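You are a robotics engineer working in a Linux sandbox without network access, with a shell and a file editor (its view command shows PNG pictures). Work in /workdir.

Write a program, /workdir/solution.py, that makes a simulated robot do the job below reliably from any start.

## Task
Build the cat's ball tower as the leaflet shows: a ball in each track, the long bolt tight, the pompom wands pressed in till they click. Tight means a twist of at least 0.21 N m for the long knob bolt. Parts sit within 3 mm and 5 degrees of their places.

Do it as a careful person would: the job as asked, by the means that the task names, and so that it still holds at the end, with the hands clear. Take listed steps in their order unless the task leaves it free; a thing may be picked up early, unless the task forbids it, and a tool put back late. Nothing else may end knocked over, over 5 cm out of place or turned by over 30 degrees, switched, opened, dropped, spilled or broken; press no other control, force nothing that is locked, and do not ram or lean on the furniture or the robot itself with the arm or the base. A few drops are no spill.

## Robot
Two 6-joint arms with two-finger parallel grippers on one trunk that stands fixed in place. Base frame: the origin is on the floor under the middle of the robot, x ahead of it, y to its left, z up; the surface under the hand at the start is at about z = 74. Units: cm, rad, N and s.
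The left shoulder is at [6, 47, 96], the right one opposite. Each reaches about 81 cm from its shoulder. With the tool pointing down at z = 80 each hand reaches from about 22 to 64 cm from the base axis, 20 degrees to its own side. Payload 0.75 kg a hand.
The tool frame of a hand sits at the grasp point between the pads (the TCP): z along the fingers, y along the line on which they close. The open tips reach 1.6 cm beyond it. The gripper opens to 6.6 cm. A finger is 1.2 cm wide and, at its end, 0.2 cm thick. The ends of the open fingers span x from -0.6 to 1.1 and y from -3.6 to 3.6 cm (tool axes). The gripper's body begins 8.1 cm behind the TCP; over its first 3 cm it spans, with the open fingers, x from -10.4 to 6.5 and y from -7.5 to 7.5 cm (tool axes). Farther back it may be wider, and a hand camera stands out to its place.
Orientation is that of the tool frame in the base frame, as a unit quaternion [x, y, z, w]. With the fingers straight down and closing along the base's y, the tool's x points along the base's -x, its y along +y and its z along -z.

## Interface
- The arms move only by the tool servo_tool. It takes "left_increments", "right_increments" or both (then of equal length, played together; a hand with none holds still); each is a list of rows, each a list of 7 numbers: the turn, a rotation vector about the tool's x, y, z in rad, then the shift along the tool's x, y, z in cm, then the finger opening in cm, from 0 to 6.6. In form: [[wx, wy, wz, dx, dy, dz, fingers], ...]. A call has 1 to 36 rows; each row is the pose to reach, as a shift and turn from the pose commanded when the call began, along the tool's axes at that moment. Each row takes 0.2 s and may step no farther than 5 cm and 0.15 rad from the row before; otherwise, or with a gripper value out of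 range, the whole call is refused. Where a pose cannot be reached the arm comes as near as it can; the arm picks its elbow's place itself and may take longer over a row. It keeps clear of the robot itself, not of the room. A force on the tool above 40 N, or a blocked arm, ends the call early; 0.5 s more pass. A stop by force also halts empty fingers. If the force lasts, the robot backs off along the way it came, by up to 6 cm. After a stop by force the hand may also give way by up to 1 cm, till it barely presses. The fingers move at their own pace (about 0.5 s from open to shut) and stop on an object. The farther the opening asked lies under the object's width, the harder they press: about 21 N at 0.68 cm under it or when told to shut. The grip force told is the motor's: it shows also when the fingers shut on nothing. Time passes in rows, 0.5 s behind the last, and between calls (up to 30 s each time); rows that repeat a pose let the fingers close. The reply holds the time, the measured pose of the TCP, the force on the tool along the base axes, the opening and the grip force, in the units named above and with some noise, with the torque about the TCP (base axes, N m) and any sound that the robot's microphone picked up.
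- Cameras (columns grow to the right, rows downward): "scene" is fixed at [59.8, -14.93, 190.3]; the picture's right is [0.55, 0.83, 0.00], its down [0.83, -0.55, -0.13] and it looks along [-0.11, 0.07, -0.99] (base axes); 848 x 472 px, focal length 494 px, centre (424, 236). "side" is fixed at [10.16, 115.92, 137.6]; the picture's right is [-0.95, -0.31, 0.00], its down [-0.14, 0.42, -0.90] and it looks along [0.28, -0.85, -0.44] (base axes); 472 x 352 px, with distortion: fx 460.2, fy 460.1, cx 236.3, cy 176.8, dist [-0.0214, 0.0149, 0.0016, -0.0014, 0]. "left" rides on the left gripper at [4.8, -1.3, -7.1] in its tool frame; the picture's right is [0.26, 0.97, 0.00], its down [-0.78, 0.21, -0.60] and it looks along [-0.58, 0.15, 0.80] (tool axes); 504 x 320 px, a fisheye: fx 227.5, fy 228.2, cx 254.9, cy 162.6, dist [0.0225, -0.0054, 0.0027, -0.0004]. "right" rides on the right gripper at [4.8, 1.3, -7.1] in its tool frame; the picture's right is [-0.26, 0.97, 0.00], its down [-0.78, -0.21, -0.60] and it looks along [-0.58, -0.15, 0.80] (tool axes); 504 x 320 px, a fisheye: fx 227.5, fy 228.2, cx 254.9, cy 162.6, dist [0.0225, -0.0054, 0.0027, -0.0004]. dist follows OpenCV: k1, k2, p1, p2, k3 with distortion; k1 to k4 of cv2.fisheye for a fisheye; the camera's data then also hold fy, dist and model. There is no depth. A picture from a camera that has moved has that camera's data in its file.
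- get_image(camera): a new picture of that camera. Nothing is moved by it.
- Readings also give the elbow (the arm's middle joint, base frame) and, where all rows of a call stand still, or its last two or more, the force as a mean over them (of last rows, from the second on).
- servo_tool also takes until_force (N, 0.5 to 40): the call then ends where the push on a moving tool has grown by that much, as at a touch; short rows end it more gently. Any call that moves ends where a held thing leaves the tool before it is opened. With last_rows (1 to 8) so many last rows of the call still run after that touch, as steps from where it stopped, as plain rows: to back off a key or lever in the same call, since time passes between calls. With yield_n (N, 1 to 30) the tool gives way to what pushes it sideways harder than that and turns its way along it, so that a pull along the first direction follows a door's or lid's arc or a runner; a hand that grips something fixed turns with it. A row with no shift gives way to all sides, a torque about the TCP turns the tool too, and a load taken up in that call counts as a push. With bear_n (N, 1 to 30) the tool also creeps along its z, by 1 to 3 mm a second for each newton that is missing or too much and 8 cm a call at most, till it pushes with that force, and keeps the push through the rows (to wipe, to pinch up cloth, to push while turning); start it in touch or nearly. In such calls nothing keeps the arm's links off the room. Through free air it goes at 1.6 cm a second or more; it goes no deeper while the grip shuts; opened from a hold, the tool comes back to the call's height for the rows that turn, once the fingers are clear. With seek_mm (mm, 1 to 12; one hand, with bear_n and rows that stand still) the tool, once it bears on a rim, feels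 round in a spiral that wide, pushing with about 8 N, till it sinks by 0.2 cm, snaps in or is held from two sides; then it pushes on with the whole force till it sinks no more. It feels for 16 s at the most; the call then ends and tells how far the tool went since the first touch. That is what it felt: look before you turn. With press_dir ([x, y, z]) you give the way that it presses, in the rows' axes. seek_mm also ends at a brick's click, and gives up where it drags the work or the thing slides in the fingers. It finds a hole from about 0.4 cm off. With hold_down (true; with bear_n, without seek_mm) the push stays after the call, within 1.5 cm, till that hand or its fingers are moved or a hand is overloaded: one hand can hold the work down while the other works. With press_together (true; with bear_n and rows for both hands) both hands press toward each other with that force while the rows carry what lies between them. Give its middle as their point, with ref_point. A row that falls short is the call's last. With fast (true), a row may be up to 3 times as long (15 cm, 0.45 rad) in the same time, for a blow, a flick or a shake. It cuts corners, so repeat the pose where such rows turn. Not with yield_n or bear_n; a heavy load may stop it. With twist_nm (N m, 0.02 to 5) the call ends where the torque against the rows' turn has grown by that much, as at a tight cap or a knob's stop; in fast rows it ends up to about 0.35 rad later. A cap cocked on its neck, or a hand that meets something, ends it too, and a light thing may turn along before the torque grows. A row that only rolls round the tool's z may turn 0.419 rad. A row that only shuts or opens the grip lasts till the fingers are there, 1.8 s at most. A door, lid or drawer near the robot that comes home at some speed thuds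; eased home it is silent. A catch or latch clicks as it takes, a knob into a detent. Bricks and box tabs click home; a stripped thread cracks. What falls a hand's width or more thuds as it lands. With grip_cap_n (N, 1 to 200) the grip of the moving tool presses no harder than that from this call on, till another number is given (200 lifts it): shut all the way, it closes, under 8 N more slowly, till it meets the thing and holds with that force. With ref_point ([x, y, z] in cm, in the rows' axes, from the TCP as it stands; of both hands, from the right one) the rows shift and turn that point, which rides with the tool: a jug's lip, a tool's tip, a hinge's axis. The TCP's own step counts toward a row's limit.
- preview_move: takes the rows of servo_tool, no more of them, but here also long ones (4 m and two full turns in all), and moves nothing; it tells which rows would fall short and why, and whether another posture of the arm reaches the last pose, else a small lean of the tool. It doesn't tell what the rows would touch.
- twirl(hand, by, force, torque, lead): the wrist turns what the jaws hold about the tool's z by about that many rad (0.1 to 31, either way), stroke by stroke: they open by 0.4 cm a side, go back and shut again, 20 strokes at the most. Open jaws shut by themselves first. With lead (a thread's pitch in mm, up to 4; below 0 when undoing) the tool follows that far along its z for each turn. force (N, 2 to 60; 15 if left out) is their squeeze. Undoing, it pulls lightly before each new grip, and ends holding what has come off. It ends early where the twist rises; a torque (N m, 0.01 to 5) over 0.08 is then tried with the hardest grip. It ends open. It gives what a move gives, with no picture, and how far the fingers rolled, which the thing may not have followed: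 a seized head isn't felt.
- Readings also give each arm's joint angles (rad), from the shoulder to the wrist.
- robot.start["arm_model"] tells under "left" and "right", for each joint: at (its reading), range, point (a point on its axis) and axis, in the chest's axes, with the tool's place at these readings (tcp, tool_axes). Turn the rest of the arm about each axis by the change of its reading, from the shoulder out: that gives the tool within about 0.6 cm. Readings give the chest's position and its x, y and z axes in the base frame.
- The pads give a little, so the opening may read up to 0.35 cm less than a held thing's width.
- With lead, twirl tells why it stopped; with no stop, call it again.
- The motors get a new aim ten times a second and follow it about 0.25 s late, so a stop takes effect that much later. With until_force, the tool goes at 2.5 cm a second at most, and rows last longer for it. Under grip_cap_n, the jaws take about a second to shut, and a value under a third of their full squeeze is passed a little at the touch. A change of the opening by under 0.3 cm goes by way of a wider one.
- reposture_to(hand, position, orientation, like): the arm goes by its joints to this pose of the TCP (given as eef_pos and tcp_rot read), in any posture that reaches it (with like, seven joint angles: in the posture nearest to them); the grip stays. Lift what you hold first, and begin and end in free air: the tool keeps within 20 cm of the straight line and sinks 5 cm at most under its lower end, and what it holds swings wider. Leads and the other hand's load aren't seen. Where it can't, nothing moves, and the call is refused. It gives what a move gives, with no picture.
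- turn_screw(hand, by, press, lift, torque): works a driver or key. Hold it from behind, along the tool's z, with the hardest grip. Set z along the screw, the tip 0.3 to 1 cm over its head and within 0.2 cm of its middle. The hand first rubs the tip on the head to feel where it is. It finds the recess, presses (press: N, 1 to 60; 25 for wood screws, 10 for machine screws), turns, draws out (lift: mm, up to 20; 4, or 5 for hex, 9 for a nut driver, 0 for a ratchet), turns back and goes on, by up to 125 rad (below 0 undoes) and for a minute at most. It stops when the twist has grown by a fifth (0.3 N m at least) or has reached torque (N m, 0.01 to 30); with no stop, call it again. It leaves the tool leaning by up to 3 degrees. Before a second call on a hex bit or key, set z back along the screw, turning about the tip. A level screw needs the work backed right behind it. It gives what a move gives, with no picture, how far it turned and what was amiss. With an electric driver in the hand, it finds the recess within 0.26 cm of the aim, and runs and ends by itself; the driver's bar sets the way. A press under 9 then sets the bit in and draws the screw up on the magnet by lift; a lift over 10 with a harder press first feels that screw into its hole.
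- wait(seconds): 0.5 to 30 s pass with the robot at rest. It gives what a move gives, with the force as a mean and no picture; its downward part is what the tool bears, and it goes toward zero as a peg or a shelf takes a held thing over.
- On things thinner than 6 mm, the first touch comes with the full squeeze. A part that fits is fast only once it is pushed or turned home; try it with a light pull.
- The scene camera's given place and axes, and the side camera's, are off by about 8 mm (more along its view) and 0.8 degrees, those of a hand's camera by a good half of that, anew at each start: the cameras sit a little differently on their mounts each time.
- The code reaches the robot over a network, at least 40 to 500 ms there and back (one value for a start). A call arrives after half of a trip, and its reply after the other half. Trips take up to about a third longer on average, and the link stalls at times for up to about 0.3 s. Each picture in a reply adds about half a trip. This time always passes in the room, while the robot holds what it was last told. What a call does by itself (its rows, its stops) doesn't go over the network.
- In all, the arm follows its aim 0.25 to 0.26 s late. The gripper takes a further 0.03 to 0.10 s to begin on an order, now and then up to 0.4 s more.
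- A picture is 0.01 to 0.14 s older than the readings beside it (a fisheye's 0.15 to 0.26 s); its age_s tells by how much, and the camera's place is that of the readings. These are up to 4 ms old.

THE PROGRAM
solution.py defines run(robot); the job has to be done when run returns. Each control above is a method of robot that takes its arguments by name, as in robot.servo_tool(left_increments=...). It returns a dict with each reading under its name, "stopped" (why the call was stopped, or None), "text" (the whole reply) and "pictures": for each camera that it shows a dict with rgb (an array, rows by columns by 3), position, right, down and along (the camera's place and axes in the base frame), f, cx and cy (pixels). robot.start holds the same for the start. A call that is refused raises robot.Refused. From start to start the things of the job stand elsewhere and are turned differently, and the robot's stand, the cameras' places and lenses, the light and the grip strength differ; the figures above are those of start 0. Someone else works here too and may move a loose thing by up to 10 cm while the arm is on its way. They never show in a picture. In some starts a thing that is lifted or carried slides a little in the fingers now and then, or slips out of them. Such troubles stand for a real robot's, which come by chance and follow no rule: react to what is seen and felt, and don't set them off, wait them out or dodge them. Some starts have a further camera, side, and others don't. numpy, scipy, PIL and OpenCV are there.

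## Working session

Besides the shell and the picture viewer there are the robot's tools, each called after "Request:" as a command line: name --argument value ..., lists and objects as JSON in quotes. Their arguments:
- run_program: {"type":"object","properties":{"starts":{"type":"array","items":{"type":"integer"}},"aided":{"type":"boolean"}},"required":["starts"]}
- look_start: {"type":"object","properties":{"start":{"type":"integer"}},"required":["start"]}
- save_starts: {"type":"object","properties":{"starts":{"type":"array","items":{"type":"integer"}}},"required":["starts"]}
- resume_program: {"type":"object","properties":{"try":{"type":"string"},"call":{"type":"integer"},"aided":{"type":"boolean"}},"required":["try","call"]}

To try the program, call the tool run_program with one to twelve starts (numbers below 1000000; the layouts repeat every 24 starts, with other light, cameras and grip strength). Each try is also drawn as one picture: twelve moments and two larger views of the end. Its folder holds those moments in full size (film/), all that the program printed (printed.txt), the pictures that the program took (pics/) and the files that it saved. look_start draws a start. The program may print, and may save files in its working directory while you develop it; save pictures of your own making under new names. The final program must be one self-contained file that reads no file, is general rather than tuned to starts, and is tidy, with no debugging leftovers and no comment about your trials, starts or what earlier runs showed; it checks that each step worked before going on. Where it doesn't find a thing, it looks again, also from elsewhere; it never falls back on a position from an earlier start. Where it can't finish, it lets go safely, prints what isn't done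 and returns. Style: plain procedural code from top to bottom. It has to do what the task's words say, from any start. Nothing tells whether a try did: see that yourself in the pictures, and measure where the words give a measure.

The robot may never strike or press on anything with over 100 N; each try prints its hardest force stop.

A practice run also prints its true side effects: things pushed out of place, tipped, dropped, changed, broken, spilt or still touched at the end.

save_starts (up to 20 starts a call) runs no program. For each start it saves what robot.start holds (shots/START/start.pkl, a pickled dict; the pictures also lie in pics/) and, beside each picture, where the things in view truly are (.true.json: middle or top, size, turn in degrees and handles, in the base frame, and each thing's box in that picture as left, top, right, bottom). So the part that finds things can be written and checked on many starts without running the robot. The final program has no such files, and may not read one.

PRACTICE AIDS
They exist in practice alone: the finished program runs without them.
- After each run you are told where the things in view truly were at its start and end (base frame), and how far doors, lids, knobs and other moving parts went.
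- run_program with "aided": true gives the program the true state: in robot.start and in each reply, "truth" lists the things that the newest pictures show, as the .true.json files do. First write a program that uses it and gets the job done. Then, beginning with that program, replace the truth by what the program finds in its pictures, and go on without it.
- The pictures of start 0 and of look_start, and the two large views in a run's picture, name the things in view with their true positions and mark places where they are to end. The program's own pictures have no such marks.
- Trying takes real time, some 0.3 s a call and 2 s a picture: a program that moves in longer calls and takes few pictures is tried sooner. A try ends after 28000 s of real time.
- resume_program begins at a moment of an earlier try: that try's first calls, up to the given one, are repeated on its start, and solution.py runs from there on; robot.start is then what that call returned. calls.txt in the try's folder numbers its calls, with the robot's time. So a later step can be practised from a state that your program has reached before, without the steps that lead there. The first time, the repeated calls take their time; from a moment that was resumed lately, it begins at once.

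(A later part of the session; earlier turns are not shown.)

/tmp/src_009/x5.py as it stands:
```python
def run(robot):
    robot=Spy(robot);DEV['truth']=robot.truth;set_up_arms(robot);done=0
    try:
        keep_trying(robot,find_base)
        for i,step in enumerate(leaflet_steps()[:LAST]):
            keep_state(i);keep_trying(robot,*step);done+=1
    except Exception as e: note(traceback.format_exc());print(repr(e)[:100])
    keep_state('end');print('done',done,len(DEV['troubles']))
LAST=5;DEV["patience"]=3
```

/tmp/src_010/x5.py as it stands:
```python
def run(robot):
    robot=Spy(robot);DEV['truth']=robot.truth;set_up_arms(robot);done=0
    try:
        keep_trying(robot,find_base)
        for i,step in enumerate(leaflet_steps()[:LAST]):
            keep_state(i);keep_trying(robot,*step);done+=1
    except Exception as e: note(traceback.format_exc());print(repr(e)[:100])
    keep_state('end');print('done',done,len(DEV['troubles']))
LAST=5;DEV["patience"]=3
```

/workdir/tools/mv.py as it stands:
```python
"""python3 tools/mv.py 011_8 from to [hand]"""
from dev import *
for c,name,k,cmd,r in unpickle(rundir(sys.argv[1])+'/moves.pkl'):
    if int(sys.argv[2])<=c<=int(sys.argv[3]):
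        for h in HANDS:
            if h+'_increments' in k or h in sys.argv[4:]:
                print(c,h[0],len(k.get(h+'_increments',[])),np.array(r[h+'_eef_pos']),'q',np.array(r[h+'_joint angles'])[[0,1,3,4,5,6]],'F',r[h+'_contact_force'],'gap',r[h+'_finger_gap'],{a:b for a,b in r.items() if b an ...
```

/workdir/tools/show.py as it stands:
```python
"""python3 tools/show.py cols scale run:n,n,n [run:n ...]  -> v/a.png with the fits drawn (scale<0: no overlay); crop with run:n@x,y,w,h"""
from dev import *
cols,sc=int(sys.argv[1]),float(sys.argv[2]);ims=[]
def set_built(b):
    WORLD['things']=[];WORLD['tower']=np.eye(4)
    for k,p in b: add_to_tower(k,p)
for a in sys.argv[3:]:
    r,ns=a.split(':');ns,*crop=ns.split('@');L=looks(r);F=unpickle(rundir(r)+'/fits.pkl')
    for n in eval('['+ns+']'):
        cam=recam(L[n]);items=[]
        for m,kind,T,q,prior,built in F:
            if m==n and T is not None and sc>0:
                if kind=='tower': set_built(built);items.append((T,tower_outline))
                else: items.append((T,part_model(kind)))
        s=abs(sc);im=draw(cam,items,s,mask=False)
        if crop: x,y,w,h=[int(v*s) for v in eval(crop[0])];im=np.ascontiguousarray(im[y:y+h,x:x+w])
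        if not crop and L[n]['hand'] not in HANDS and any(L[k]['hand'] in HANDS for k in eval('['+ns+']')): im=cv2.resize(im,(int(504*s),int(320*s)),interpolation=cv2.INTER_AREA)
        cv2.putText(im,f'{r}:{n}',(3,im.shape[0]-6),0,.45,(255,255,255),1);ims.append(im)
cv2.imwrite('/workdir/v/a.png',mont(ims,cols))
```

```bash
cd /workdir; cat src/g_hand.py src/x5.py
```

```text
# ---------------------------------------------------------------- taking parts

def see_part(cam, kind, guess, span, tilt=3 * DEG):
    """A part's pose near a guess, and how well it fits."""
    model = part_model(kind)
    spread = [span] * 3 + [tilt, tilt, max(tilt, 6 * DEG)]
    best = fit(cam, guess, model, spread, reaches=(10, 6, 3, 2))
    if best[1] < 0.8 or span > 0.6:
        rough = search(cam, guess, model, span, max(span / 6, 0.1), np.linspace(-span, span, 7))
        best = best_of(best, fit(cam, rough, model, spread, guess, (10, 6, 3, 2)))
    if kind in LYING:
        rough = best[0] if best[1] > 0.5 else guess
        shifts = grid(0.6, 0.06, np.linspace(-0.6, 0.6, 5)) @ swing(UP, unit((rough - cam["T"])[:3, 3])).T
        rough = shifted(rough, shifts[agreement(cam, rough, model, shifts).argmax()])
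        best = best_of(best, fit(cam, rough, model, spread, guess, (4, 3, 2)))
    keep_fit(cam, kind, *best, guess)  # dev
    return best


def locate(cam, thing):
    """Lays the map onto a close picture and finds the thing in it, also where it has been moved or has fallen."""
    kind, shifts = thing["kind"], grid(3, 0.25)
    near = [each for each in things("loose") + [top_disc()] if length(each["T"][:3, 3] - thing["T"][:3, 3]) < 18]
    votes = sum(match(cam, each["T"], lambda eye: outline(each["kind"], eye), shifts, 0.4) * (1 + (each is thing)) for each in near)
    votes = ndimage.gaussian_filter(votes.reshape(25, 25), 1).ravel() - 0.03 * length(shifts)
    guess = shifted(thing["T"], shifts[votes.argmax()])
    T, quality = fit_disc(cam, guess, kind, 2) if kind in DISCS else see_part(cam, kind, guess, 1.0)
    keep_fit(cam, kind, T, quality, thing["T"])  # dev
    if quality < 0.7 and kind not in DISCS:
        for found in loose_in(cam, kind, around(guess[:3, 3], 8 if kind == "wand" else 3))[:2]:
            T, quality = best_of((T, quality), see_part(cam, kind, found["T"], 1.0, 8 * DEG))
    if quality < 0.55:
        raise Trouble(f"the {kind} is not where it was seen")
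    shift_map(T[:3, 3] - thing["T"][:3, 3] if length((T - guess)[:2, 3]) < 1.2 else shifts[votes.argmax()])
    thing["T"] = T


def close_in(robot, hand, kind, T, grasp, backs):
    """Goes in along the fingers onto a grasp, looking at each of these distances. Gives the part's pose."""
    for back in backs:
        settle(robot, hand, drawn_back(T @ grasp, back), within=0.4, speed=2.0)
        cam = look(robot, hand)
        seen, quality = see_part(cam, kind, T, 0.5, 1.5 * DEG)
        if quality > 0.4:
            T = seen
        elif back:
            raise Trouble(f"the {kind} has gone from under the hand")
    adjust(robot, hand, T @ grasp)
    if length(miss_at(hand, T @ grasp, PINCH)[:3]) > 0.5:
        raise Trouble(f"the fingers do not get to the {kind}")
    return T


def take_hold(robot, hand, kind, T):
    """Shuts the fingers on a part. Gives its pose in the tool's frame."""
    arm = ARMS[hand]
    grip = inverse(arm["tool"]) @ T
    fingers(robot, hand, WIDTHS[kind] + 0.5)
    fingers(robot, hand, 0)
    note("gap", kind, arm["gap"])  # dev
    if not max(WIDTHS[kind] - 0.45, 0.1) < arm["gap"] < WIDTHS[kind] + 0.35:
        fingers(robot, hand, WIDTHS[kind] + 1.5)
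        raise Trouble(f"the fingers missed the {kind}")
    return grip @ FLIP if kind == "post" and apply(inverse(grip), PINCH)[2] < 0 else grip


def see_rod(cam, kind, tool, grip):
    """A slim part between the fingers, where it can only have slid and swung."""
    def score(turn):
        T = tool @ pose(PINCH, rot_y(turn * DEG)) @ pose(-PINCH) @ grip
        scores = agreement(cam, T, model, shifts) - 0.04 * length(shifts) - 0.001 * abs(turn)
        return shifted(T, shifts[scores.argmax()]), scores.max()

    model, shifts = part_model(kind), grid(0.64, 0.08)[:, [0, 2, 1]] @ tool[:3, :3].T
    grip = pose(grip[:3, 3] * [1, 0, 1], swing(grip[:3, 2], unit(grip[:3, 2] * [1, 0, 1])) @ grip[:3, :3])
    axes = np.kron(np.eye(2), tool[:3, :3])
    spread = axes / np.array([0.3, 0.1 if kind == "bolt" else 0.02, 0.3, 1.5 * DEG, 4 * DEG, 1.5 * DEG]) ** 2 @ axes.T
    best = (None, -1)
    for turns in (range(-8, 9, 4), range(-60, 61, 5)):
        if best[1] < 0.65:
            best = best_of(best, fit(cam, best_of(*map(score, turns))[0], model, spread, reaches=(4, 3, 2)))
    keep_fit(cam, kind, *best, tool @ grip)  # dev
    return best


def see_load(cam, hand, span=0.4):
    """Measures anew how a part sits in the fingers."""
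    arm, load = ARMS[hand], ARMS[hand]["load"]
    if load["kind"] in LYING:
        T, quality = see_rod(cam, load["kind"], arm["tool"], load["grip"])
    else:
        T, quality = see_part(cam, load["kind"], arm["tool"] @ load["grip"], span)
        for turn in (0, -12, 12, -25, 25, -40, 40):
            if quality < 0.6:
                guess = arm["tool"] @ pose(PINCH, rot_y(turn * DEG)) @ pose(-PINCH) @ load["grip"]
                T, quality = best_of((T, quality), see_part(cam, load["kind"], guess, 1.0, 8 * DEG))
    if quality > 0.4:
        load["grip"] = inverse(arm["tool"]) @ T
    note("  grip", apply(inverse(load["grip"]), PINCH), load["grip"][:3, 2])  # dev
    return quality


def on_tower(T):
    return length((T - WORLD["tower"])[:2, 3]) < SHAPES["base"][0][0]


def rank(thing, costs):
    """How late a loose thing is best taken, with the hand and grasp; early if the growing tower would get in the way."""
    def cheapest():
        return min((best_grasp(hand, thing, costs, 2 * failures_at(thing)) + (hand,) for hand in HANDS), key=lambda way: way[0])

    cost, grasp, hand = cheapest()
    if thing["kind"] == "ball" and not np.isfinite(cost) and not failures_at(thing):
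        cost = -10
    elif np.isfinite(cost) and thing["kind"] in ("post", "ball") and length((thing["T"] - WORLD["tower"])[:2, 3]) < 30:
        WORLD["things"].append({"kind": "tower", "state": "fixed", "T": WORLD["tower"]})
        cost -= 1.5 * np.clip(cheapest()[0] - cost, 0, 25)
        WORLD["things"].pop()
    return cost + 6 * failures_at(thing) - 8 * thing["score"] - 30 * on_tower(thing["T"]), hand, thing, grasp


def pick_up(robot, kind, costs):
    """Takes the handiest loose part of a kind off the table. Gives the hand."""
    if not things("loose", kind):
        hunt(robot, kind)
    cost, hand, thing, grasp = min((rank(thing, costs) for thing in things("loose", kind)), key=lambda choice: choice[0])
    note("pick", kind, hand, thing["T"][:3, 3], cost + 8 * thing["score"], "lean", np.arccos(-grasp[2, 2]) / DEG, "z", apply(grasp, PINCH)[2], "lying" * int(thing["T"][2, 2] < .5))  # dev
    chance = 2 * failures_at(thing)
    WORLD["failures"].append((kind, thing["T"][:3, 3]))
    if np.isfinite(cost):
        park(robot, other(hand))
        ARMS[hand]["opening"] = 6.6
        travel(robot, hand, drawn_back(thing["T"] @ grasp, 11 if kind == "wand" else 9))
        cam = look(robot, hand)
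    else:
        hand = nearest_hand(thing["T"][:3, 3])
        cam = look_down(robot, hand, thing["T"][:3, 3], 9, 45)
    if cam is None:
        raise Trouble(f"no hand can get at a {kind}")
    arm = ARMS[hand]
    locate(cam, thing)
    cost, grasp = best_grasp(hand, thing, costs, chance, arm["tool"])
    if not np.isfinite(cost):
        raise Trouble(f"the {hand} hand cannot get at the {kind}")
    tool = thing["T"] @ grasp
    if length(step_to(arm["tool"], drawn_back(tool, 10)) * [1, 1, 1, 15, 15, 15]) > 4:
        travel(robot, hand, drawn_back(tool, 10))
        locate(look(robot, hand), thing)
    room = room_for(hand, (thing["T"] @ grasp)[None], WIDTHS[kind] + 1.0, skip=thing)[0]
    arm["opening"] = WIDTHS[kind] + (0.7 if chance else 1.0 + float(np.clip(room - 0.3, 0, 1.3)))
    deeper = min(0.15 * chance, 0.6) * (kind == "bolt")
    T = close_in(robot, hand, kind, thing["T"], drawn_back(grasp, -deeper), (3,) if kind == "ball" else (3.5, 0))
    thing["grip"] = take_hold(robot, hand, kind, T)
    thing["state"], arm["load"] = "held", thing
    if not on_tower(T):
        WORLD["free places"].append((kind, underside(kind, T)))
    glide(robot, hand, raised(arm["tool"], 5), 1.8)
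    if see_load(look(robot, hand), hand, 1.0 if kind in HUB else 0.4) < 0.35 and kind in ("post", "wand"):
        glide(robot, hand, raised(arm["tool"], -5), 1.8, free=False)
        let_go(robot, hand)
        raise Trouble(f"what the hand took does not look like a {kind}")
    WORLD["failures"].pop()
    return hand


def let_go(robot, hand, back=5.0):
    arm = ARMS[hand]
    thing, arm["load"] = arm["load"], None
    fingers(robot, hand, WIDTHS[thing["kind"]] + 0.9)
    glide(robot, hand, drawn_back(arm["tool"], back), 1.8)


def set_down(robot, hand, costs=None):
    """Puts the part where one of its kind, or a disc, has lain; with the costs of fitting it, so that it is easy to take."""
    arm, load = ARMS[hand], ARMS[hand]["load"]
    kind, grip = load["kind"], load["grip"]
    places = [place for was, place in WORLD["free places"] if was == kind != "bolt" or was in DISCS]
    turns = [pose(R=aim(heading, lean * DEG)) for heading in HEADINGS[::2] for lean in range(-45, 50, 6)]
    tools = np.array([shifted(turn, place - underside(kind, turn @ grip)) for place in places for turn in turns])
    if not len(tools):
        raise Trouble(f"there is no place to put the {kind} down")
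    slant = np.arccos(np.clip((tools @ grip)[:, 2, 2], -1, 1))
    unrest = slant if kind in DISCS else np.minimum(slant + (kind == "bolt"), np.abs(slant - np.pi / 2)) * (kind != "ball")
    cost = effort(hand, pose(2 * UP) @ tools, arm["gap"] + 1, rises=(4,), load=load) + 25 * unrest
    if costs and kind in LYING:
        likely = np.argsort(cost)[:30]
        for k in likely:
            cost[k] += min(min(best_grasp(each, dict(load, T=tools[k] @ grip), costs, 0)[0] for each in HANDS), 50) - 50
    if not np.isfinite(cost.min()):
        raise Trouble(f"the {hand} hand reaches no place to put the {kind} down")
    note("set down", kind, cost.min())  # dev
    travel(robot, hand, raised(tools[cost.argmin()], 4))
    glide(robot, hand, tools[cost.argmin()], 1.2, free=False)
    let_go(robot, hand)


def hand_over(robot, giver, tool, grasp):
    """Passes a part to the other hand, and gives that hand."""
    taker, thing = other(giver), ARMS[giver]["load"]
    kind = thing["kind"]
    travel(robot, giver, tool)
    see_load(look(robot, giver), giver)
    T = ARMS[giver]["tool"] @ thing["grip"]
    ARMS[taker]["opening"] = min(WIDTHS[kind] + 2.8, 6.6)
    travel(robot, taker, drawn_back(T @ grasp, 6))
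    T, quality = see_part(look(robot, taker), kind, T, 2.4, 4 * DEG)
    if quality < 0.35:
        raise Trouble(f"the {taker} hand does not see the {kind} held out to it")
    T = close_in(robot, taker, kind, T, grasp, (2.5, 0))
    thing["grip"] = take_hold(robot, taker, kind, T)
    ARMS[taker]["load"] = thing
    let_go(robot, giver)
    see_load(look(robot, taker), taker, 1.0 if kind in HUB else 0.4)
    return taker


def best_placing(hand, poses):
    """Of these poses in the tower's frame, the one that suits the part as it is held; None if none does."""
    load = ARMS[hand]["load"]
    cost = placing_effort(hand, load["kind"], poses, inverse(load["grip"]))
    note("placing", cost.min())  # dev
    return poses[cost.argmin()] if np.isfinite(cost.min()) else None


def sits_well(kind, grip):
    """Whether a part is held so that the hand's camera sees its lower end on the way into a hole."""
    if kind == "bolt":
        return grip[2, 2] < -0.15 and grip[0, 2] < 0 and apply(inverse(grip), PINCH)[2] < -13.3
    return kind not in LYING or grip[2, 2] < -0.55 and grip[0, 2] < 0.1


def fetch(robot, kind, place):
    """Gets a part into a hand that can fit it. Gives the hand and the part's pose to be in the tower's frame."""
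    costs = fitting_costs(kind, place)
    hand = next((hand for hand in HANDS if ARMS[hand]["load"]), None) or pick_up(robot, kind, costs)
    for _ in range(4):
        grip = ARMS[hand]["load"]["grip"]
        if sits_well(kind, grip):
            park(robot, other(hand))
            goal = best_placing(hand, placings(kind, place, grip))
            if goal is not None:
                return hand, goal
        meeting = None if kind == "bolt" and np.isfinite(costs[hand].min()) else plan_meeting(hand, costs)
        if meeting is None:
            break
        hand = hand_over(robot, hand, *meeting)
    set_down(robot, hand, costs)
    raise Trouble(f"the {kind} does not come to sit well in a hand")


def run(robot):
    robot=Spy(robot);DEV['truth']=robot.truth;set_up_arms(robot);done=0
    key=int(round(abs(robot.start['left_eef_pos'][0])*100))
    DEV.update(cap=(200,14)[key//2%2],push=(4,8)[key//4%2],twist=.3,strokes=40);note('key',key,DEV['cap'],DEV['push'])
    try:
        keep_trying(robot,find_base)
        keep_trying(robot,find_holder)
        steps=WORLD['steps']=leaflet_steps()
        for i,(kind,place) in enumerate(steps):
            keep_state(i);keep_trying(robot,fit_part,kind,place)
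            if kind=='bolt': keep_state('tighten');keep_trying(robot,tighten_bolt,place)
            done+=1
        for h in HANDS: park(robot,h)
    except Exception as e: note(traceback.format_exc());print(repr(e)[:100])
    keep_state('end');print('done',done,len(DEV['troubles']))
DEV["patience"]=8
```

```bash
cd /workdir; cat src/h_fit.py
```

```text
# ---------------------------------------------------------------- guiding a part by sight
# Poses named X, goal or place are in the tower's frame, whose origin is the middle of the base's top.
# Each arm keeps the tower's pose as it follows from that arm's own readings.

def part_now(hand):
    return inverse(ARMS[hand]["tower"]) @ ARMS[hand]["tool"] @ ARMS[hand]["load"]["grip"]


def tool_for(hand, X):
    return ARMS[hand]["tower"] @ X @ inverse(ARMS[hand]["load"]["grip"])


def sight(robot, hand):
    """Measures with a hand's own camera where its part is."""
    arm, load = ARMS[hand], ARMS[hand]["load"]
    cam = look(robot, hand)
    see_load(cam, hand)
    see_tower(hand, cam, [(load["kind"], arm["tool"] @ load["grip"], 2)])
    note_part(hand)  # dev


def viewpoints(hand, marks, busy):
    """Poses from which a free hand sees these points while the other works at the poses busy, and their costs."""
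    arm, worker, count = ARMS[hand], ARMS[other(hand)], 8000
    heading, rise, distance, roll = DICE.uniform([0, 22 * DEG, 20, 0], [2 * np.pi, 52 * DEG, 38, 2 * np.pi], (count, 4)).T
    eyes = marks[0] + distance[:, None] * (level(heading) * np.cos(rise)[:, None] + UP * np.sin(rise)[:, None])
    along = unit(unit(marks - eyes[:, None]).mean(1) + DICE.normal(0, 0.14, (count, 3)))
    right = unit(np.cross(along, UP))
    right = right * np.cos(roll)[:, None] + np.cross(along, right) * np.sin(roll)[:, None]
    views = np.tile(np.eye(4), (count, 1, 1))
    views[:, :3] = np.stack([right, np.cross(along, right), along, eyes], 2)
    tools = views @ inverse(arm["mount"])
    in_sight = sample(arm["eye"]["free"], project(arm["eye"], (marks - tools[:, None, :3, 3]) @ tools[:, :3, :3]))
    cost = 0.2 * distance + ((rise - 36 * DEG) / (12 * DEG)) ** 2 + 10 * (2 - in_sight.mean(1) - in_sight[:, 0])
    keep = np.argsort(cost + strain(hand, tools))[:900]
    tools, eyes, cost = tools[keep], eyes[keep], cost[keep]

    body = np.concatenate([placed(busy, hand_spheres(worker["gap"])[3::4]), placed(busy, PALM), link_spheres(other(hand), busy)], 1)
    load = placed(busy @ worker["load"]["grip"], part_spheres(worker["load"]["kind"]))
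    own = np.concatenate([placed(tools, hand_spheres(6.6)[::4]), placed(tools, PALM), link_spheres(hand, tools)], 1)
    apart = np.minimum(between(own, np.vstack([*body, *load])), room_for(hand, tools, 6.6) + 1)
    lines = eyes[:, None] + (marks[0] - eyes[:, None]) * np.linspace(0, 0.8, 12)[:, None]
    hidden = between(np.concatenate([lines, 0 * lines[..., :1]], 2), body[-1])
    cost += effort(hand, tools, 6.6) + np.where(apart > 3, 0.5 * np.maximum(6 - apart, 0) ** 2, np.inf)
    if not np.isfinite(cost.min()):
        raise Trouble("the free hand finds no place to watch from")
    return tools, cost + np.maximum(3.5 - hidden, 0) ** 2


def watch(robot, hand, margin, viewpoint=None):
    """A picture by the other hand, less this hand, in the tower's frame; taken from a new viewpoint if one is given."""
    arm, load, watcher = ARMS[hand], ARMS[hand]["load"], ARMS[other(hand)]
    if viewpoint is not None:
        watcher.update(opening=6.6, tower=WORLD["tower"])
        travel(robot, other(hand), viewpoint)
        note("view", apply(inverse(WORLD["tower"]), (viewpoint @ watcher["mount"])[:3, 3]))  # dev
    cam = look(robot, other(hand))
    part = watcher["tower"] @ part_now(hand)
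    cover_fingers(cam, part @ inverse(load["grip"]), arm["gap"])
    cover_spheres(cam, placed(part @ inverse(load["grip"]), PALM), 0.3)
    see_tower(other(hand), cam, [(load["kind"], part, margin)], viewpoint is None)
    return dict(cam, T=inverse(watcher["tower"]) @ cam["T"])


def watch_disc(robot, hand, span=0.5):
    """Measures with the other hand's camera where this hand's disc is."""
    arm, load = ARMS[hand], ARMS[hand]["load"]
    cam = watch(robot, hand, int(3 + 6 * span))
    X, quality = see_part(cam, load["kind"], part_now(hand), span, 5 * DEG)
    if span > 1 or quality < 0.6:
        X, quality = best_of((X, quality), fit_disc(cam, X, load["kind"], 1.5))
    if quality < 0.4:
        raise Trouble(f"the {load['kind']} is not to be seen over the tower")
    R = arm["tower"][:3, :3] @ X[:3, :3]
    part = pose(apply(arm["tool"], PINCH) - R @ apply(inverse(load["grip"]), PINCH), R)
    load["grip"], arm["tower"] = inverse(arm["tool"]) @ part, part @ inverse(X)
    note_part(hand)  # dev


def see_knob(hand, cam, place, highest):
    """The middle of the knob of the bolt in the tower, up to this height over its place; None where there is no knob."""
    arm, model = ARMS[hand], part_model("knob")
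    see_tower(hand, cam, [("knob", arm["tower"] @ raised(place, height), 4) for height in (0, 1)])
    T = arm["tower"] @ place
    shifts = grid(1.2, 0.2, np.arange(-0.4, highest, 0.2))
    shifts = shifts[length(shifts[:, :2]) < 0.35 + 0.06 * shifts[:, 2]]
    shifts = shifts[match(cam, T, model, shifts, 0.3).argmax()] + grid(0.3, 0.06, np.linspace(-0.3, 0.3, 9))
    scores = agreement(cam, T, model, shifts) + match(cam, T, model, shifts, 0.15)
    scores -= length(shifts[:, :2]) / (3 + np.abs(shifts[:, 2]))
    keep_fit(cam, "knob", shifted(T, shifts[scores.argmax()]), scores.max(), T)  # dev
    return T[:3, 3] + shifts[scores.argmax()] if scores.max() > 0.55 else None


def clicked():
    """Whether the present part has been heard to snap in, and not to pop out again."""
    sounds = " ".join(SOUNDS)
    return max(sounds.rfind("snap"), sounds.rfind("click")) > sounds.rfind("pop")


def seated(hand, cam, kind, goal, still=False):
    """Whether a hand's picture shows a part that has been let go in its place."""
    arm = ARMS[hand]
    see_tower(hand, cam, [(kind, arm["tower"] @ goal, 6)], still)
    cam = dict(cam, T=inverse(arm["tower"]) @ cam["T"])
    for thing in things("built", kind):
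        if length((thing["place"] - cam["T"])[:3, 3]) < length((goal - cam["T"])[:3, 3]):
            cover_part(cam, kind, thing["place"])
    X, quality = best_of(*(see_part(cam, kind, raised(goal, height), 0.2) for height in (0, PIN)))
    offset, tilt = (X - goal)[:3, 3], np.arccos(min(X[2, 2], 1)) / DEG
    if kind not in DISCS:
        offset, tilt = np.cross(offset, unit((goal - cam["T"])[:3, 3])), tilt / 2.5
    note("seat", kind, (X - goal)[:3, 3], length(offset), tilt, quality)  # dev
    return quality > 0.45 and length(offset) < 0.3 and tilt < 2.5


def ball_in_track(robot, place):
    """Whether the scene camera shows a red patch of a ball's size anywhere along the top track."""
    survey(robot)
    patch = np.vstack([0 * UP, level(np.arange(8) * np.pi / 4)])
    centres = np.vstack([circle(place[2, 3] * UP, place[0, 3] + out, 120, "", 0)[0] for out in (-0.5, 0, 0.5)])
    red = sample(cue(WORLD["view"], "red"), project(WORLD["view"], apply(WORLD["tower"], centres[:, None] + patch)))
    note("ball score", np.percentile(red, 30, axis=1).max())  # dev
    return np.percentile(red, 30, axis=1).max() > 1.5


def in_place(robot, kind, place):
    """Takes a fresh look at whether a part is in its place."""
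    if kind == "wand":
        return clicked()
    if kind in ("ball", "bolt"):
        return (ball_in_track if kind == "ball" else sink_bolt)(robot, place)
    point = apply(WORLD["tower"], place[:3, 3])
    hand = nearest_hand(point)
    short = (13 if kind in DISCS else 3) * level(bearing(point - ARMS[hand]["shoulder"]))
    cam = look_down(robot, hand, point - short, 9, 25)
    return cam is not None and seated(hand, cam, kind, place)


# ---------------------------------------------------------------- fitting parts

def hover(robot, hand, goal, height):
    ARMS[hand]["tower"], WORLD["brought"] = WORLD["tower"], True
    travel(robot, hand, tool_for(hand, raised(goal, height)))


def height_over(hand, goal):
    return part_now(hand)[2, 3] - goal[2, 3]


def foot_of(hand):
    """The middle of the part's lower end, in the tool's frame."""
    load = ARMS[hand]["load"]
    return apply(load["grip"], SHAPES[load["kind"]][0][1] * UP)


def steer(robot, hand, X, within):
    adjust(robot, hand, tool_for(hand, X), foot_of(hand), within)


def lower(robot, hand, X, stride=0.12):
    """Inches the part down to this pose, slowly while it is off its line, and no more than a light push where it is stopped."""
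    tool, foot = tool_for(hand, X), foot_of(hand)
    way, trace = 0.5 - miss_at(hand, tool, foot)[2], []
    for _ in range(18):
        miss = miss_at(hand, tool, foot)
        trace.append("%.1f/%.1f" % (10 * length(miss[:2]), -10 * miss[2]))  # dev
        if miss[2] > -0.04 or way < 0:
            break
        miss[2] = -stride * np.clip(2 - length(miss[:2]) / (0.8 * stride), 0.2, 1)
        way += miss[2]
        inch(robot, hand, miss, foot)
    note("lower", *trace)  # dev


def bear_down(robot, hand, way, force):
    """Goes straight down by the way that is left, and pushes there with this force."""
    tool = ARMS[hand]["tool"]
    path = joints(hand, np.array([raised(tool, -max(way, 0) * share) for share in (0.35, 0.7, 1, 1, 1)]))
    return follow(robot, hand, path, -force * np.linspace(0.2, 1, 5)[:, None] * UP, free=False, until_force=40)


def relax(robot, hand):
    """Takes all push off the tool where it stands."""
    q = joints(hand, ARMS[hand]["tool"])
    send(robot, hand, [tool_pose(hand, q + friction(hand, q)[0] + ARMS[hand]["drift"])] * 2)


def thread_pins(robot, hand, goal, measure):
    """Lowers a part from just above its place until pins and holes have met."""
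    arm, kind, error = ARMS[hand], ARMS[hand]["load"]["kind"], np.zeros(3)
    for attempt in range(8):
        for _ in range(3):
            steer(robot, hand, shifted(goal, (PIN + 0.55) * UP + error), 0.3)
            measure(robot, hand)
            if length(step_to(part_now(hand), shifted(goal, error)) * [1, 1, 0, 12, 12, 6]) < 0.55:
                break
        aside = error + level(attempt * 2.4) * 0.13 * (attempt > 1)
        lower(robot, hand, shifted(goal, aside + (PIN - 0.5) * UP))
        if kind == "wand" and clicked():
            return
        measure(robot, hand)
        X = part_now(hand)
        over = X[2, 3] - goal[2, 3] - PIN
        if over < -0.25 and length((X - goal)[:2, 3] - error[:2]) < 0.3 and X[2, 2] > np.cos(8 * DEG):
            note("threaded", kind, attempt)  # dev
            return
        if measure is sight:
            # The foot stands on the disc, so what it seems to lack in height is an error along the line of sight.
            way = arm["tower"][:3, :3].T @ arm["tool"][:3, :3] @ (foot_of(hand) - arm["mount"][:3, 3])
            error = 0.7 * np.clip(over * way / min(way[2], -2), -0.5, 0.5) * [1, 1, 0]
            note("  error", error)  # dev
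        glide(robot, hand, raised(arm["tool"], 1.8), 1.0)
        measure(robot, hand)
    raise Trouble(f"the {kind} does not go into its place")


def fit_post(robot, kind, place):
    hand, goal = fetch(robot, kind, place)
    hover(robot, hand, goal, 5.5)
    sight(robot, hand)
    thread_pins(robot, hand, goal, sight)
    bear_down(robot, hand, height_over(hand, goal), 6)
    relax(robot, hand)
    let_go(robot, hand)
    return seated(hand, look(robot, hand), kind, goal)


def fit_wand(robot, kind, place):
    """Sets a wand into its hole and presses it in till it clicks."""
    hand, goal = fetch(robot, kind, place)
    hover(robot, hand, goal, 5.5)
    sight(robot, hand)
    thread_pins(robot, hand, goal, sight)
    for force in (4, 8, 12, 16):
        if not clicked():
            bear_down(robot, hand, height_over(hand, goal), force)
            note_part(hand, "pushed")  # dev
    relax(robot, hand)
    if not clicked():
        raise Trouble("the wand does not click in")
    let_go(robot, hand)
    seated(hand, look(robot, hand), kind, goal)  # dev
    return clicked()


def fit_ball(robot, kind, place):
    hand, goal = fetch(robot, kind, place)
    hover(robot, hand, goal, 5.0)
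    sight(robot, hand)
    steer(robot, hand, raised(goal, 1.8), 0.3)
    sight(robot, hand)
    steer(robot, hand, raised(goal, 0.2), 0.2)
    let_go(robot, hand)
    return ball_in_track(robot, place)


def fit_disc_on_posts(robot, kind, place):
    hand, goal = fetch(robot, kind, place)
    hover(robot, hand, goal, 9.0)
    radius = SHAPES[kind][0][0]
    marks = np.vstack([0 * UP, circle(0 * UP, radius, 12, "", 0)[0], circle(-5 * UP, radius + 1.5, 12, "", 0)[0]])
    busy = np.array([tool_for(hand, raised(goal, height)) for height in (9, 6, 3, 0)])
    tools, costs = viewpoints(other(hand), apply(WORLD["tower"] @ goal, marks), busy)
    watch(robot, hand, 12, tools[costs.argmin()])
    glide(robot, hand, tool_for(hand, raised(goal, 4.0)))
    watch_disc(robot, hand, 2.5)
    steer(robot, hand, raised(goal, 3.0), 0.5)
    thread_pins(robot, hand, goal, watch_disc)
    bear_down(robot, hand, height_over(hand, goal), 8 if kind == "roof" else 1)
    relax(robot, hand)
    watch_disc(robot, hand)  # dev
    let_go(robot, hand)
    return seated(other(hand), look(robot, other(hand)), kind, goal, True)


def fit_bolt(robot, kind, place):
    """Feeds the bolt through the roof as far as the fingers can follow, and lets it slide on down."""
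    hand, goal = fetch(robot, kind, place)
    hover(robot, hand, goal, SHAFT + 3.5)
    sight(robot, hand)
    thread_pins(robot, hand, raised(goal, SHAFT - PIN), sight)
    lowest = BOLT_RELEASE - apply(inverse(ARMS[hand]["load"]["grip"]), PINCH)[2]
    X = part_now(hand)
    lower(robot, hand, raised(X, lowest - height_over(hand, goal)), 0.25)
    sight(robot, hand)
    if height_over(hand, goal) > SHAFT - 2:
        raise Trouble("the bolt does not go through the roof")
    relax(robot, hand)
    WORLD["things"].append({"kind": "mast", "state": "fixed", "T": WORLD["tower"] @ place})
    ARMS[hand]["load"] = None
    for opening in (1.0, 5.5):
        fingers(robot, hand, opening)
        look(robot, hand)  # dev
    glide(robot, hand, drawn_back(ARMS[hand]["tool"], 6), 1.8)
    return sink_bolt(robot, place)


def sink_bolt(robot, place):
    """Whether the bolt is down in the tower. Where its tip has caught on a disc, the knob is lifted, centred and let go."""
    hand = nearest_hand(WORLD["tower"][:3, 3])
    arm = ARMS[hand]
    for attempt in range(10):
        cam = look_down(robot, hand, apply(WORLD["tower"], place[:3, 3]), 14, 45)
        knob = cam and see_knob(hand, cam, place, SHAFT - 1)
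        seat = apply(arm["tower"], place[:3, 3])
        if knob is None or knob[2] - seat[2] < 2.5:
            WORLD["things"] = [thing for thing in WORLD["things"] if thing["kind"] != "mast"]
            return knob is not None
        note("stuck", knob - seat)  # dev
        start, angle = plan_strokes(hand, knob, things("fixed", "mast"))
        grasp = pinching(0 * UP, rot_z(-angle * (attempt % 2)) @ start[:3, :3])
        travel(robot, hand, drawn_back(pose(knob) @ grasp, 7))
        close_in(robot, hand, "knob", pose(knob), grasp, (0,))
        fingers(robot, hand, 0, grip_cap_n=10)
        aside = (seat - knob) * [1, 1, 0] + 0.3 * level(attempt * 2.4) * (attempt > 1)
        glide(robot, hand, shifted(arm["tool"], aside + UP), 1.0, free=False)
        fingers(robot, hand, 6.6, grip_cap_n=200)
        glide(robot, hand, drawn_back(arm["tool"], 6), 1.8)
    raise Trouble("the bolt does not go through the discs")


def plan_strokes(hand, knob, skip):
    """The tool's pose on the knob at the start of a stroke, with as little lean as the reach allows, and the stroke's angle."""
    toward, best = bearing(knob - ARMS[hand]["shoulder"]), (np.inf, None, 0)
    for lean in range(0, 46, 5):
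        for half in (45, 35, 25):
            tools = np.array([pinching(knob, aim(toward + turn * DEG, lean * DEG)) for turn in np.linspace(half, -half, 7)])
            cost = effort(hand, tools, 4.5, backs=(3,), skip=next(iter(skip), None)).max() + lean / 6 + 90 / half
            best = min(best, (cost, tools[0], 2 * half * DEG), key=lambda choice: choice[0])
    if not np.isfinite(best[0]):
        raise Trouble("no hand can turn the bolt's knob")
    note("strokes", best[0], np.arccos(-best[1][2, 2]) / DEG, best[2] / DEG)  # dev
    return best[1:]


def tighten_bolt(robot, place):
    """Screws the knob down stroke by stroke, pressing on it so that the tower does not turn along."""
    def find_knob():
        knob = see_knob(hand, look(robot, hand), place, 2.0)
        if knob is None:
            raise Trouble("the bolt's knob is not to be seen")
        return knob

    hand = nearest_hand(WORLD["tower"][:3, 3])
    arm = ARMS[hand]
    start, angle = plan_strokes(hand, apply(WORLD["tower"] @ place, 0.6 * UP), things("built", "bolt"))
    arm.update(opening=4.8, tower=WORLD["tower"])
    travel(robot, hand, drawn_back(start, 4))
    knob = find_knob()
    tight = 0
    for stroke in range(60):
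        glide(robot, hand, pinching(knob + 0.2 * UP, start[:3, :3]), 4.4 if stroke else 1.5)
        knob = find_knob()
        adjust(robot, hand, pinching(knob + 0.2 * UP, start[:3, :3]), within=0.17)
        fingers(robot, hand, 0, grip_cap_n=DEV["cap"])
        before = arm["torque"]
        tools = np.array([pose(knob, rot_z(-turn)) @ pose(-knob) @ arm["tool"] for turn in np.linspace(0, angle, 24)])
        path = paced(hand, joints(hand, tools), 3.5)
        reply = follow(robot, hand, path, np.tile(-DEV["push"] * UP, (len(path), 1)), free=False, twist_nm=DEV["twist"])
        note("stroke", stroke, "h", knob[2] - (arm["tower"] @ place)[2, 3], "gap", arm["gap"], "tower", arm["tower"][:3, 3], bearing(arm["tower"][:3, 0]) / DEG, "T", before, arm["torque"], "F", arm["force"], "miss", miss_at(hand, tools[-1], PINCH) * [1, 1, 1, 57, 57, 57], reply["stopped"])  # dev
        relax(robot, hand)
        fingers(robot, hand, 4.8, grip_cap_n=200)
        tight = tight + 1 if reply["stopped"] else 0
        if tight > 1 or stroke > DEV["strokes"]:
            break
    glide(robot, hand, drawn_back(arm["tool"], 4), 1.8)
```

```bash
cd /workdir; cat src/y_dev.py; cat tools/lg.sh; sh tools/lg.sh 012_start24 746 785 200
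```

```text
import pickle, time, traceback, sys
np.set_printoptions(precision=2, suppress=True, linewidth=220)
DEV = {"n": 0, "t": 0.0, "calls": 0, "troubles": [], "patience": 5}


def note(*a):
    with open("log.txt", "a") as f:
        print("[%d %.0fs]" % (DEV["calls"], DEV["t"]), *[round(float(x), 2) if isinstance(x, (float, np.floating)) else x for x in a], file=f)


def keep_look(cam, hand):
    DEV["n"] += 1
    cam["n"], cam["T0"] = DEV["n"], cam["T"]
    d = {k: v for k, v in cam.items() if k not in ("rgb", "free", "cues")}
    d.update(hand=hand, png=cv2.imencode(".png", DEV["raw"][..., ::-1])[1], call=DEV["calls"])
    if hand in ARMS:
        d.update(tool=ARMS[hand]["tool"], gap=ARMS[hand]["gap"])
    with open("looks.pkl", "ab") as f:
        pickle.dump(d, f)
    note("look", DEV["n"], hand)


def keep_fit(cam, kind, T, quality, prior=None, quiet=False):
    with open("fits.pkl", "ab") as f:
        back = cam["T0"] @ inverse(cam["T"])
        pickle.dump((cam.get("n"), kind, back @ T, quality, None if prior is None else back @ prior, [(t["kind"], t["place"]) for t in things("built")] if kind == "tower" else None), f)
    if not quiet: note("  fit", kind, "q", quality, T[:3, 3], "axis", T[:3, 2], "" if prior is None else step_to(prior, T) * [1, 1, 1, 57, 57, 57])


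def keep_state(tag, *extra):
    with open("states.pkl", "ab") as f:
        pickle.dump((DEV["calls"], DEV["t"], tag, ARMS, {k: v for k, v in globals().get("WORLD", {}).items() if k != "view"}, extra), f)
    note("STATE", tag)


class Spy:
    def __init__(self, robot):
        self.r = robot
        self.start = robot.start
        self.Refused = robot.Refused
        self.truth = robot.start.get("truth")

    def __getattr__(self, name):
        def call(**k):
            r = getattr(self.r, name)(**k)
            DEV["calls"] += 1
            DEV["t"] = r.get("time_s", DEV["t"])
            if r.get("truth"):
                self.truth = DEV["truth"] = r["truth"]
            if name == "get_image":
                DEV["raw"] = np.asarray(r["pictures"][k["camera"]]["rgb"])
            else:
                with open("moves.pkl", "ab") as f:
                    pickle.dump((DEV["calls"], name, k, {h: ARMS[h].get("command") for h in HANDS}, {a: b for a, b in r.items() if a not in ("pictures", "text")}), f)
            plain = ("eef_pos", "tcp_rot", "contact_force", "wrist_torque", "finger_gap", "grasp_force", "joint angles", "elbow", "mean force", "z of")
            extra = {a: b for a, b in r.items() if b is not None and not a.endswith(plain) and not a.startswith(("chest", "stopped in", "stops so")) and a not in ("text", "truth", "pictures", "time_s", "taken")}
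            if extra:
                note("  !!", name, extra)
            return r
        return call


def true_things(name):
    return [t for t in DEV["truth"] if name in t["name"]]


def note_part(hand, tag="part"):
    X = part_now(hand)
    kind = ARMS[hand]["load"]["kind"]
    extra = ""
    if DEV.get("truth") and tag == "part" and kind in DISCS:
        name = {"wide": "wide", "narrow": "narrow", "roof": "roof"}[kind]
        a, b = true_things(name), true_things("base")
        if a and b:
            R = WORLD["tower"][:3, :3]
            extra = ("TRUE", R.T @ (np.array(a[0]["centre"]) - b[0]["centre"]), "yaw", wrap(a[0]["yaw"] - b[0]["yaw"], 120), "tilt", a[0]["tilt"], "base", b[0]["centre"])
    note("  ", tag, kind, "foot", apply(X, SHAPES[kind][0][1] * UP), "axis", X[:2, 2] * 57.3, "yaw", wrap(bearing(X[:3, 0]) / DEG, 120), "F", ARMS[hand]["force"], *extra)


# sh tools/lg.sh 011_start21 from to
awk -v a=$2 -v b=$3 '{n=substr($1,2)+0; if (n>=a && n<=b) print}' /workdir/runs/$1/log.txt | cut -c1-${4:-200}
[746 1000s] look 180 right
[746 1000s]   fit tower q 0.9 [53.3  -4.99 77.76] axis [-0.03 -0.04  1.  ] [ 0.7   0.47  0.96  2.36 -1.58 -0.21]
[746 1000s]   tilt right [-1.34  1.38 -0.  ]
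[746 1000s]   fit roof q 0.83 [ 0.05  0.04 15.18] axis [-0.01  0.    1.  ] [ 0.05  0.04 -0.02 -0.01 -0.43 -0.29]
[746 1000s]   fit roof q 0.83 [-0.02 -0.01 15.24] axis [-0.  0.  1.] [-0.02 -0.01 -0.86 -0.16 -0.22 -0.22]
[746 1000s] seat roof [-0.02 -0.01  0.04] 0.05 0.27 0.83
[746 1000s] STATE 15
[748 1004s] look 181 scene
[748 1004s]   fit tower q 0.95 [52.61 -5.86 76.66] axis [ 0.01 -0.    1.  ] 
[748 1004s] survey {'base': [], 'wide': [], 'narrow': [], 'roof': [], 'ball': [], 'wand': [93, 91, 90], 'bolt': [71], 'post': []} 0
[748 1004s] pick bolt right [ 66.35 -32.58  75.92] 8.28 lean 90.0 z -6.0 lying
[750 1010s] look 182 right
[750 1010s]   fit bolt q 0.85 [ 65.9  -33.02  76.85] axis [ 0.91 -0.41  0.11] [-0.7   0.06  0.93 -0.74 -1.74 -1.18]
[750 1010s]   fit bolt q 0.85 [ 65.9  -33.02  76.85] axis [ 0.91 -0.41  0.11] [-0.45 -0.44  0.93 -0.74 -1.74 -1.18]
[751 1013s] trim [ 0.23  0.26 -0.19 -0.19 -0.01  0.44]
[752 1013s] look 183 right
[752 1013s]   fit bolt q 0.77 [ 65.92 -32.9   76.8 ] axis [ 0.91 -0.41  0.11] [ 0.01  0.12 -0.05 -0.06 -0.12  0.08]
[753 1015s] trim [-0.14 -0.01 -0.08 -0.15  0.13 -0.15]
[754 1015s] look 184 right
[754 1015s]   fit bolt q 0.78 [ 65.9  -32.7   76.75] axis [ 0.91 -0.4   0.11] [-0.02  0.2  -0.05 -0.04 -0.07  0.75]
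[754 1015s] trim [-0.17  0.16 -0.14 -0.15  0.12  0.74]
[755 1016s] trim [ 0.05 -0.04  0.04  0.18 -0.09 -0.19]
[757 1018s] gap bolt 0.43
[759 1020s] look 185 right
[759 1020s]   fit bolt q 0.6 [ 65.59 -32.6   81.46] axis [ 0.91 -0.39  0.15] [-0.06  0.02 -0.11 -1.08 -2.32  0.38]
[759 1020s]   grip [-0.29 -0.12 -3.01] [-1.    0.01 -0.04]
[759 1020s] set down bolt -45.61
[763 1041s] TROUBLE the bolt does not come to sit well in a hand
[766 1046s] look 186 scene
[766 1046s]   fit tower q 0.95 [52.39 -6.07 76.66] axis [ 0.01 -0.    1.  ] 
[766 1046s] survey {'base': [], 'wide': [], 'narrow': [], 'roof': [], 'ball': [], 'wand': [93, 91, 90], 'bolt': [89], 'post': []} 0
[766 1046s] pick bolt right [ 46.81 -32.35  75.74] 4.79 lean 52.0 z -14.3 lying
[768 1053s] look 187 right
[768 1053s]   fit bolt q 0.77 [ 46.55 -32.44  76.56] axis [ 0.93 -0.35  0.14] [-0.26 -0.09  0.82 -1.23 -3.35 -1.05]
[768 1053s]   fit bolt q 0.77 [ 46.55 -32.44  76.56] axis [ 0.93 -0.35  0.14] [-0.26 -0.09  0.82 -1.23 -3.35 -1.05]
[769 1055s] trim [-0.08 -0.07  0.08 -0.35 -0.08  0.27]
[770 1055s] look 188 right
[770 1055s]   fit bolt q 0.8 [ 46.47 -32.17  76.52] axis [ 0.93 -0.34  0.14] [-0.07  0.27 -0.04 -0.05 -0.12  0.53]
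[772 1059s] trim [-0.6   0.06 -0.83 -0.69  0.69  0.44]
[773 1059s] look 189 right
[773 1059s]   fit bolt q 0.72 [ 46.2  -31.85  76.  ] axis [ 0.93 -0.33  0.15] [-0.27  0.32 -0.52 -0.13 -0.35  0.74]
[774 1060s]   !! servo_tool {'stopped': 'stopped in row 4 (right hand): the force on the tool passed its limit at 52 N (the readings are from after the stop); the commanded pose is now the measured on
[774 1060s] TROUBLE the arm was stopped on its way
[778 1068s] look 190 scene
[778 1068s]   fit tower q 0.95 [52.26 -6.12 76.67] axis [ 0.01 -0.    1.  ] 
[778 1068s] survey {'base': [], 'wide': [], 'narrow': [], 'roof': [], 'ball': [], 'wand': [93, 93, 90], 'bolt': [83], 'post': []} 0
[778 1068s] pick bolt right [ 46.61 -32.41  75.96] 11.6 lean 58.0 z -14.3 lying
[780 1074s] look 191 right
[780 1074s]   fit bolt q 0.86 [ 46.5  -32.46  76.7 ] axis [ 0.93 -0.34  0.15] [-0.36 -0.06  0.74 -1.62 -4.54 -0.93]
[780 1074s]   fit bolt q 0.86 [ 46.5  -32.46  76.7 ] axis [ 0.93 -0.34  0.15] [-0.11 -0.06  0.74 -1.62 -4.54 -0.93]
[781 1077s] trim [-0.21 -0.06 -0.13 -0.13  0.48  0.42]
[782 1077s] look 192 right
[782 1077s]   fit bolt q 0.81 [ 46.28 -32.38  76.6 ] axis [ 0.93 -0.35  0.15] [-0.22  0.08 -0.1  -0.01 -0.05 -0.43]
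[784 1080s]   !! servo_tool {'stopped': 'stopped in row 4 (right hand): the force on the tool passed its limit at 46 N (the readings are from after the stop); the commanded pose is now the measured on
[784 1080s] TROUBLE the arm was stopped on its way
```

```bash
cd /workdir; python3 tools/mv.py 012_24 746 775
```

```text
747 r 12 [  8.98 -23.76 105.94] q [ 1.46 -0.43  2.   -0.02  1.55  0.04] F [1.6, 6.8, 2.9] gap 6.58 {}
749 r 19 [ 60.01 -31.7   85.21] q [0.23 0.7  1.22 0.14 1.02 0.57] F [-14.9, -3.2, 0.5] gap 6.58 {}
751 r 7 [ 62.48 -32.62  80.76] q [0.22 0.83 1.13 0.12 0.96 0.58] F [-15.0, -3.7, 3.8] gap 2.88 {}
753 r 6 [ 63.46 -31.84  77.17] q [0.23 0.93 1.07 0.12 0.92 0.58] F [-16.7, -4.0, 1.5] gap 2.88 {}
755 r 1 [ 63.24 -31.64  76.99] q [0.23 0.94 1.07 0.11 0.92 0.57] F [1.4, 0.7, 3.3] gap 2.88 {}
756 r 2 [ 63.19 -31.61  76.94] q [0.23 0.94 1.07 0.11 0.92 0.57] F [-2.1, -1.4, 1.5] gap 1.08 {}
757 r 2 [ 63.2  -31.62  76.93] q [0.23 0.94 1.07 0.11 0.92 0.57] F [-2.4, 0.2, 3.1] gap 0.43 {}
758 r 7 [ 62.99 -31.57  81.83] q [0.23 0.85 1.05 0.1  1.02 0.59] F [0.0, -1.2, -6.7] gap 0.42 {}
760 r 10 [ 44.59 -30.89  80.7 ] q [0.37 0.47 1.8  0.06 0.87 0.68] F [10.1, 4.3, -5.0] gap 0.42 {}
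761 r 7 [ 44.44 -30.71  77.18] q [0.38 0.55 1.81 0.08 0.79 0.67] F [1.0, 1.1, 4.1] gap 0.4 {}
762 r 2 [ 44.46 -30.76  77.18] q [0.38 0.55 1.81 0.07 0.79 0.68] F [-1.6, -1.0, -0.8] gap 1.5 {}
763 r 7 [ 44.76 -30.79  82.16] q [0.37 0.45 1.77 0.07 0.93 0.69] F [-0.9, -0.3, -5.7] gap 1.5 {}
764 r 2 [ 44.81 -30.81  82.27] q [0.37 0.45 1.77 0.06 0.93 0.69] F [-1.7, 0.2, -6.5] gap 2.3 {}
765 r 17 [  8.86 -24.13 106.12] q [ 1.47 -0.44  2.   -0.03  1.56  0.03] F [2.8, 9.8, 3.7] gap 2.3 {}
767 r 17 [ 39.01 -29.61  83.04] q [0.29 0.56 1.66 0.37 1.38 0.47] F [-9.9, -1.9, 2.6] gap 6.6 {}
769 r 7 [ 35.74 -28.28  78.26] q [0.36 0.58 1.83 0.4  1.15 0.47] F [3.0, -0.5, 4.7] gap 2.9 {}
771 r 6 [ 34.5  -27.68  76.09] q [0.39 0.61 1.88 0.42 1.06 0.45] F [6.2, -5.4, 23.5] gap 2.81 {}
772 r 4 [ 34.5  -27.64  76.08] q [0.39 0.6  1.88 0.42 1.05 0.45] F [7.8, -9.6, 30.8] gap 2.77 {}
774 r 5 [ 34.48 -27.69  76.12] q [0.39 0.6  1.89 0.42 1.05 0.43] F [-1.1, -1.4, 0.0] gap 3.14 {'stopped': 'stopped in row 4 (right hand): the force on the tool passed its limit at 52 N (the readings are from after the stop); the commanded pose is now the measured one'}
775 r 2 [ 34.49 -27.68  76.12] q [0.39 0.6  1.89 0.42 1.04 0.44] F [-0.7, -0.4, 0.4] gap 3.95 {}
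```

```bash
cd /workdir; python3 tools/show.py 2 1.6 012_24:185,187,188,189
```

```text
(no output)
```

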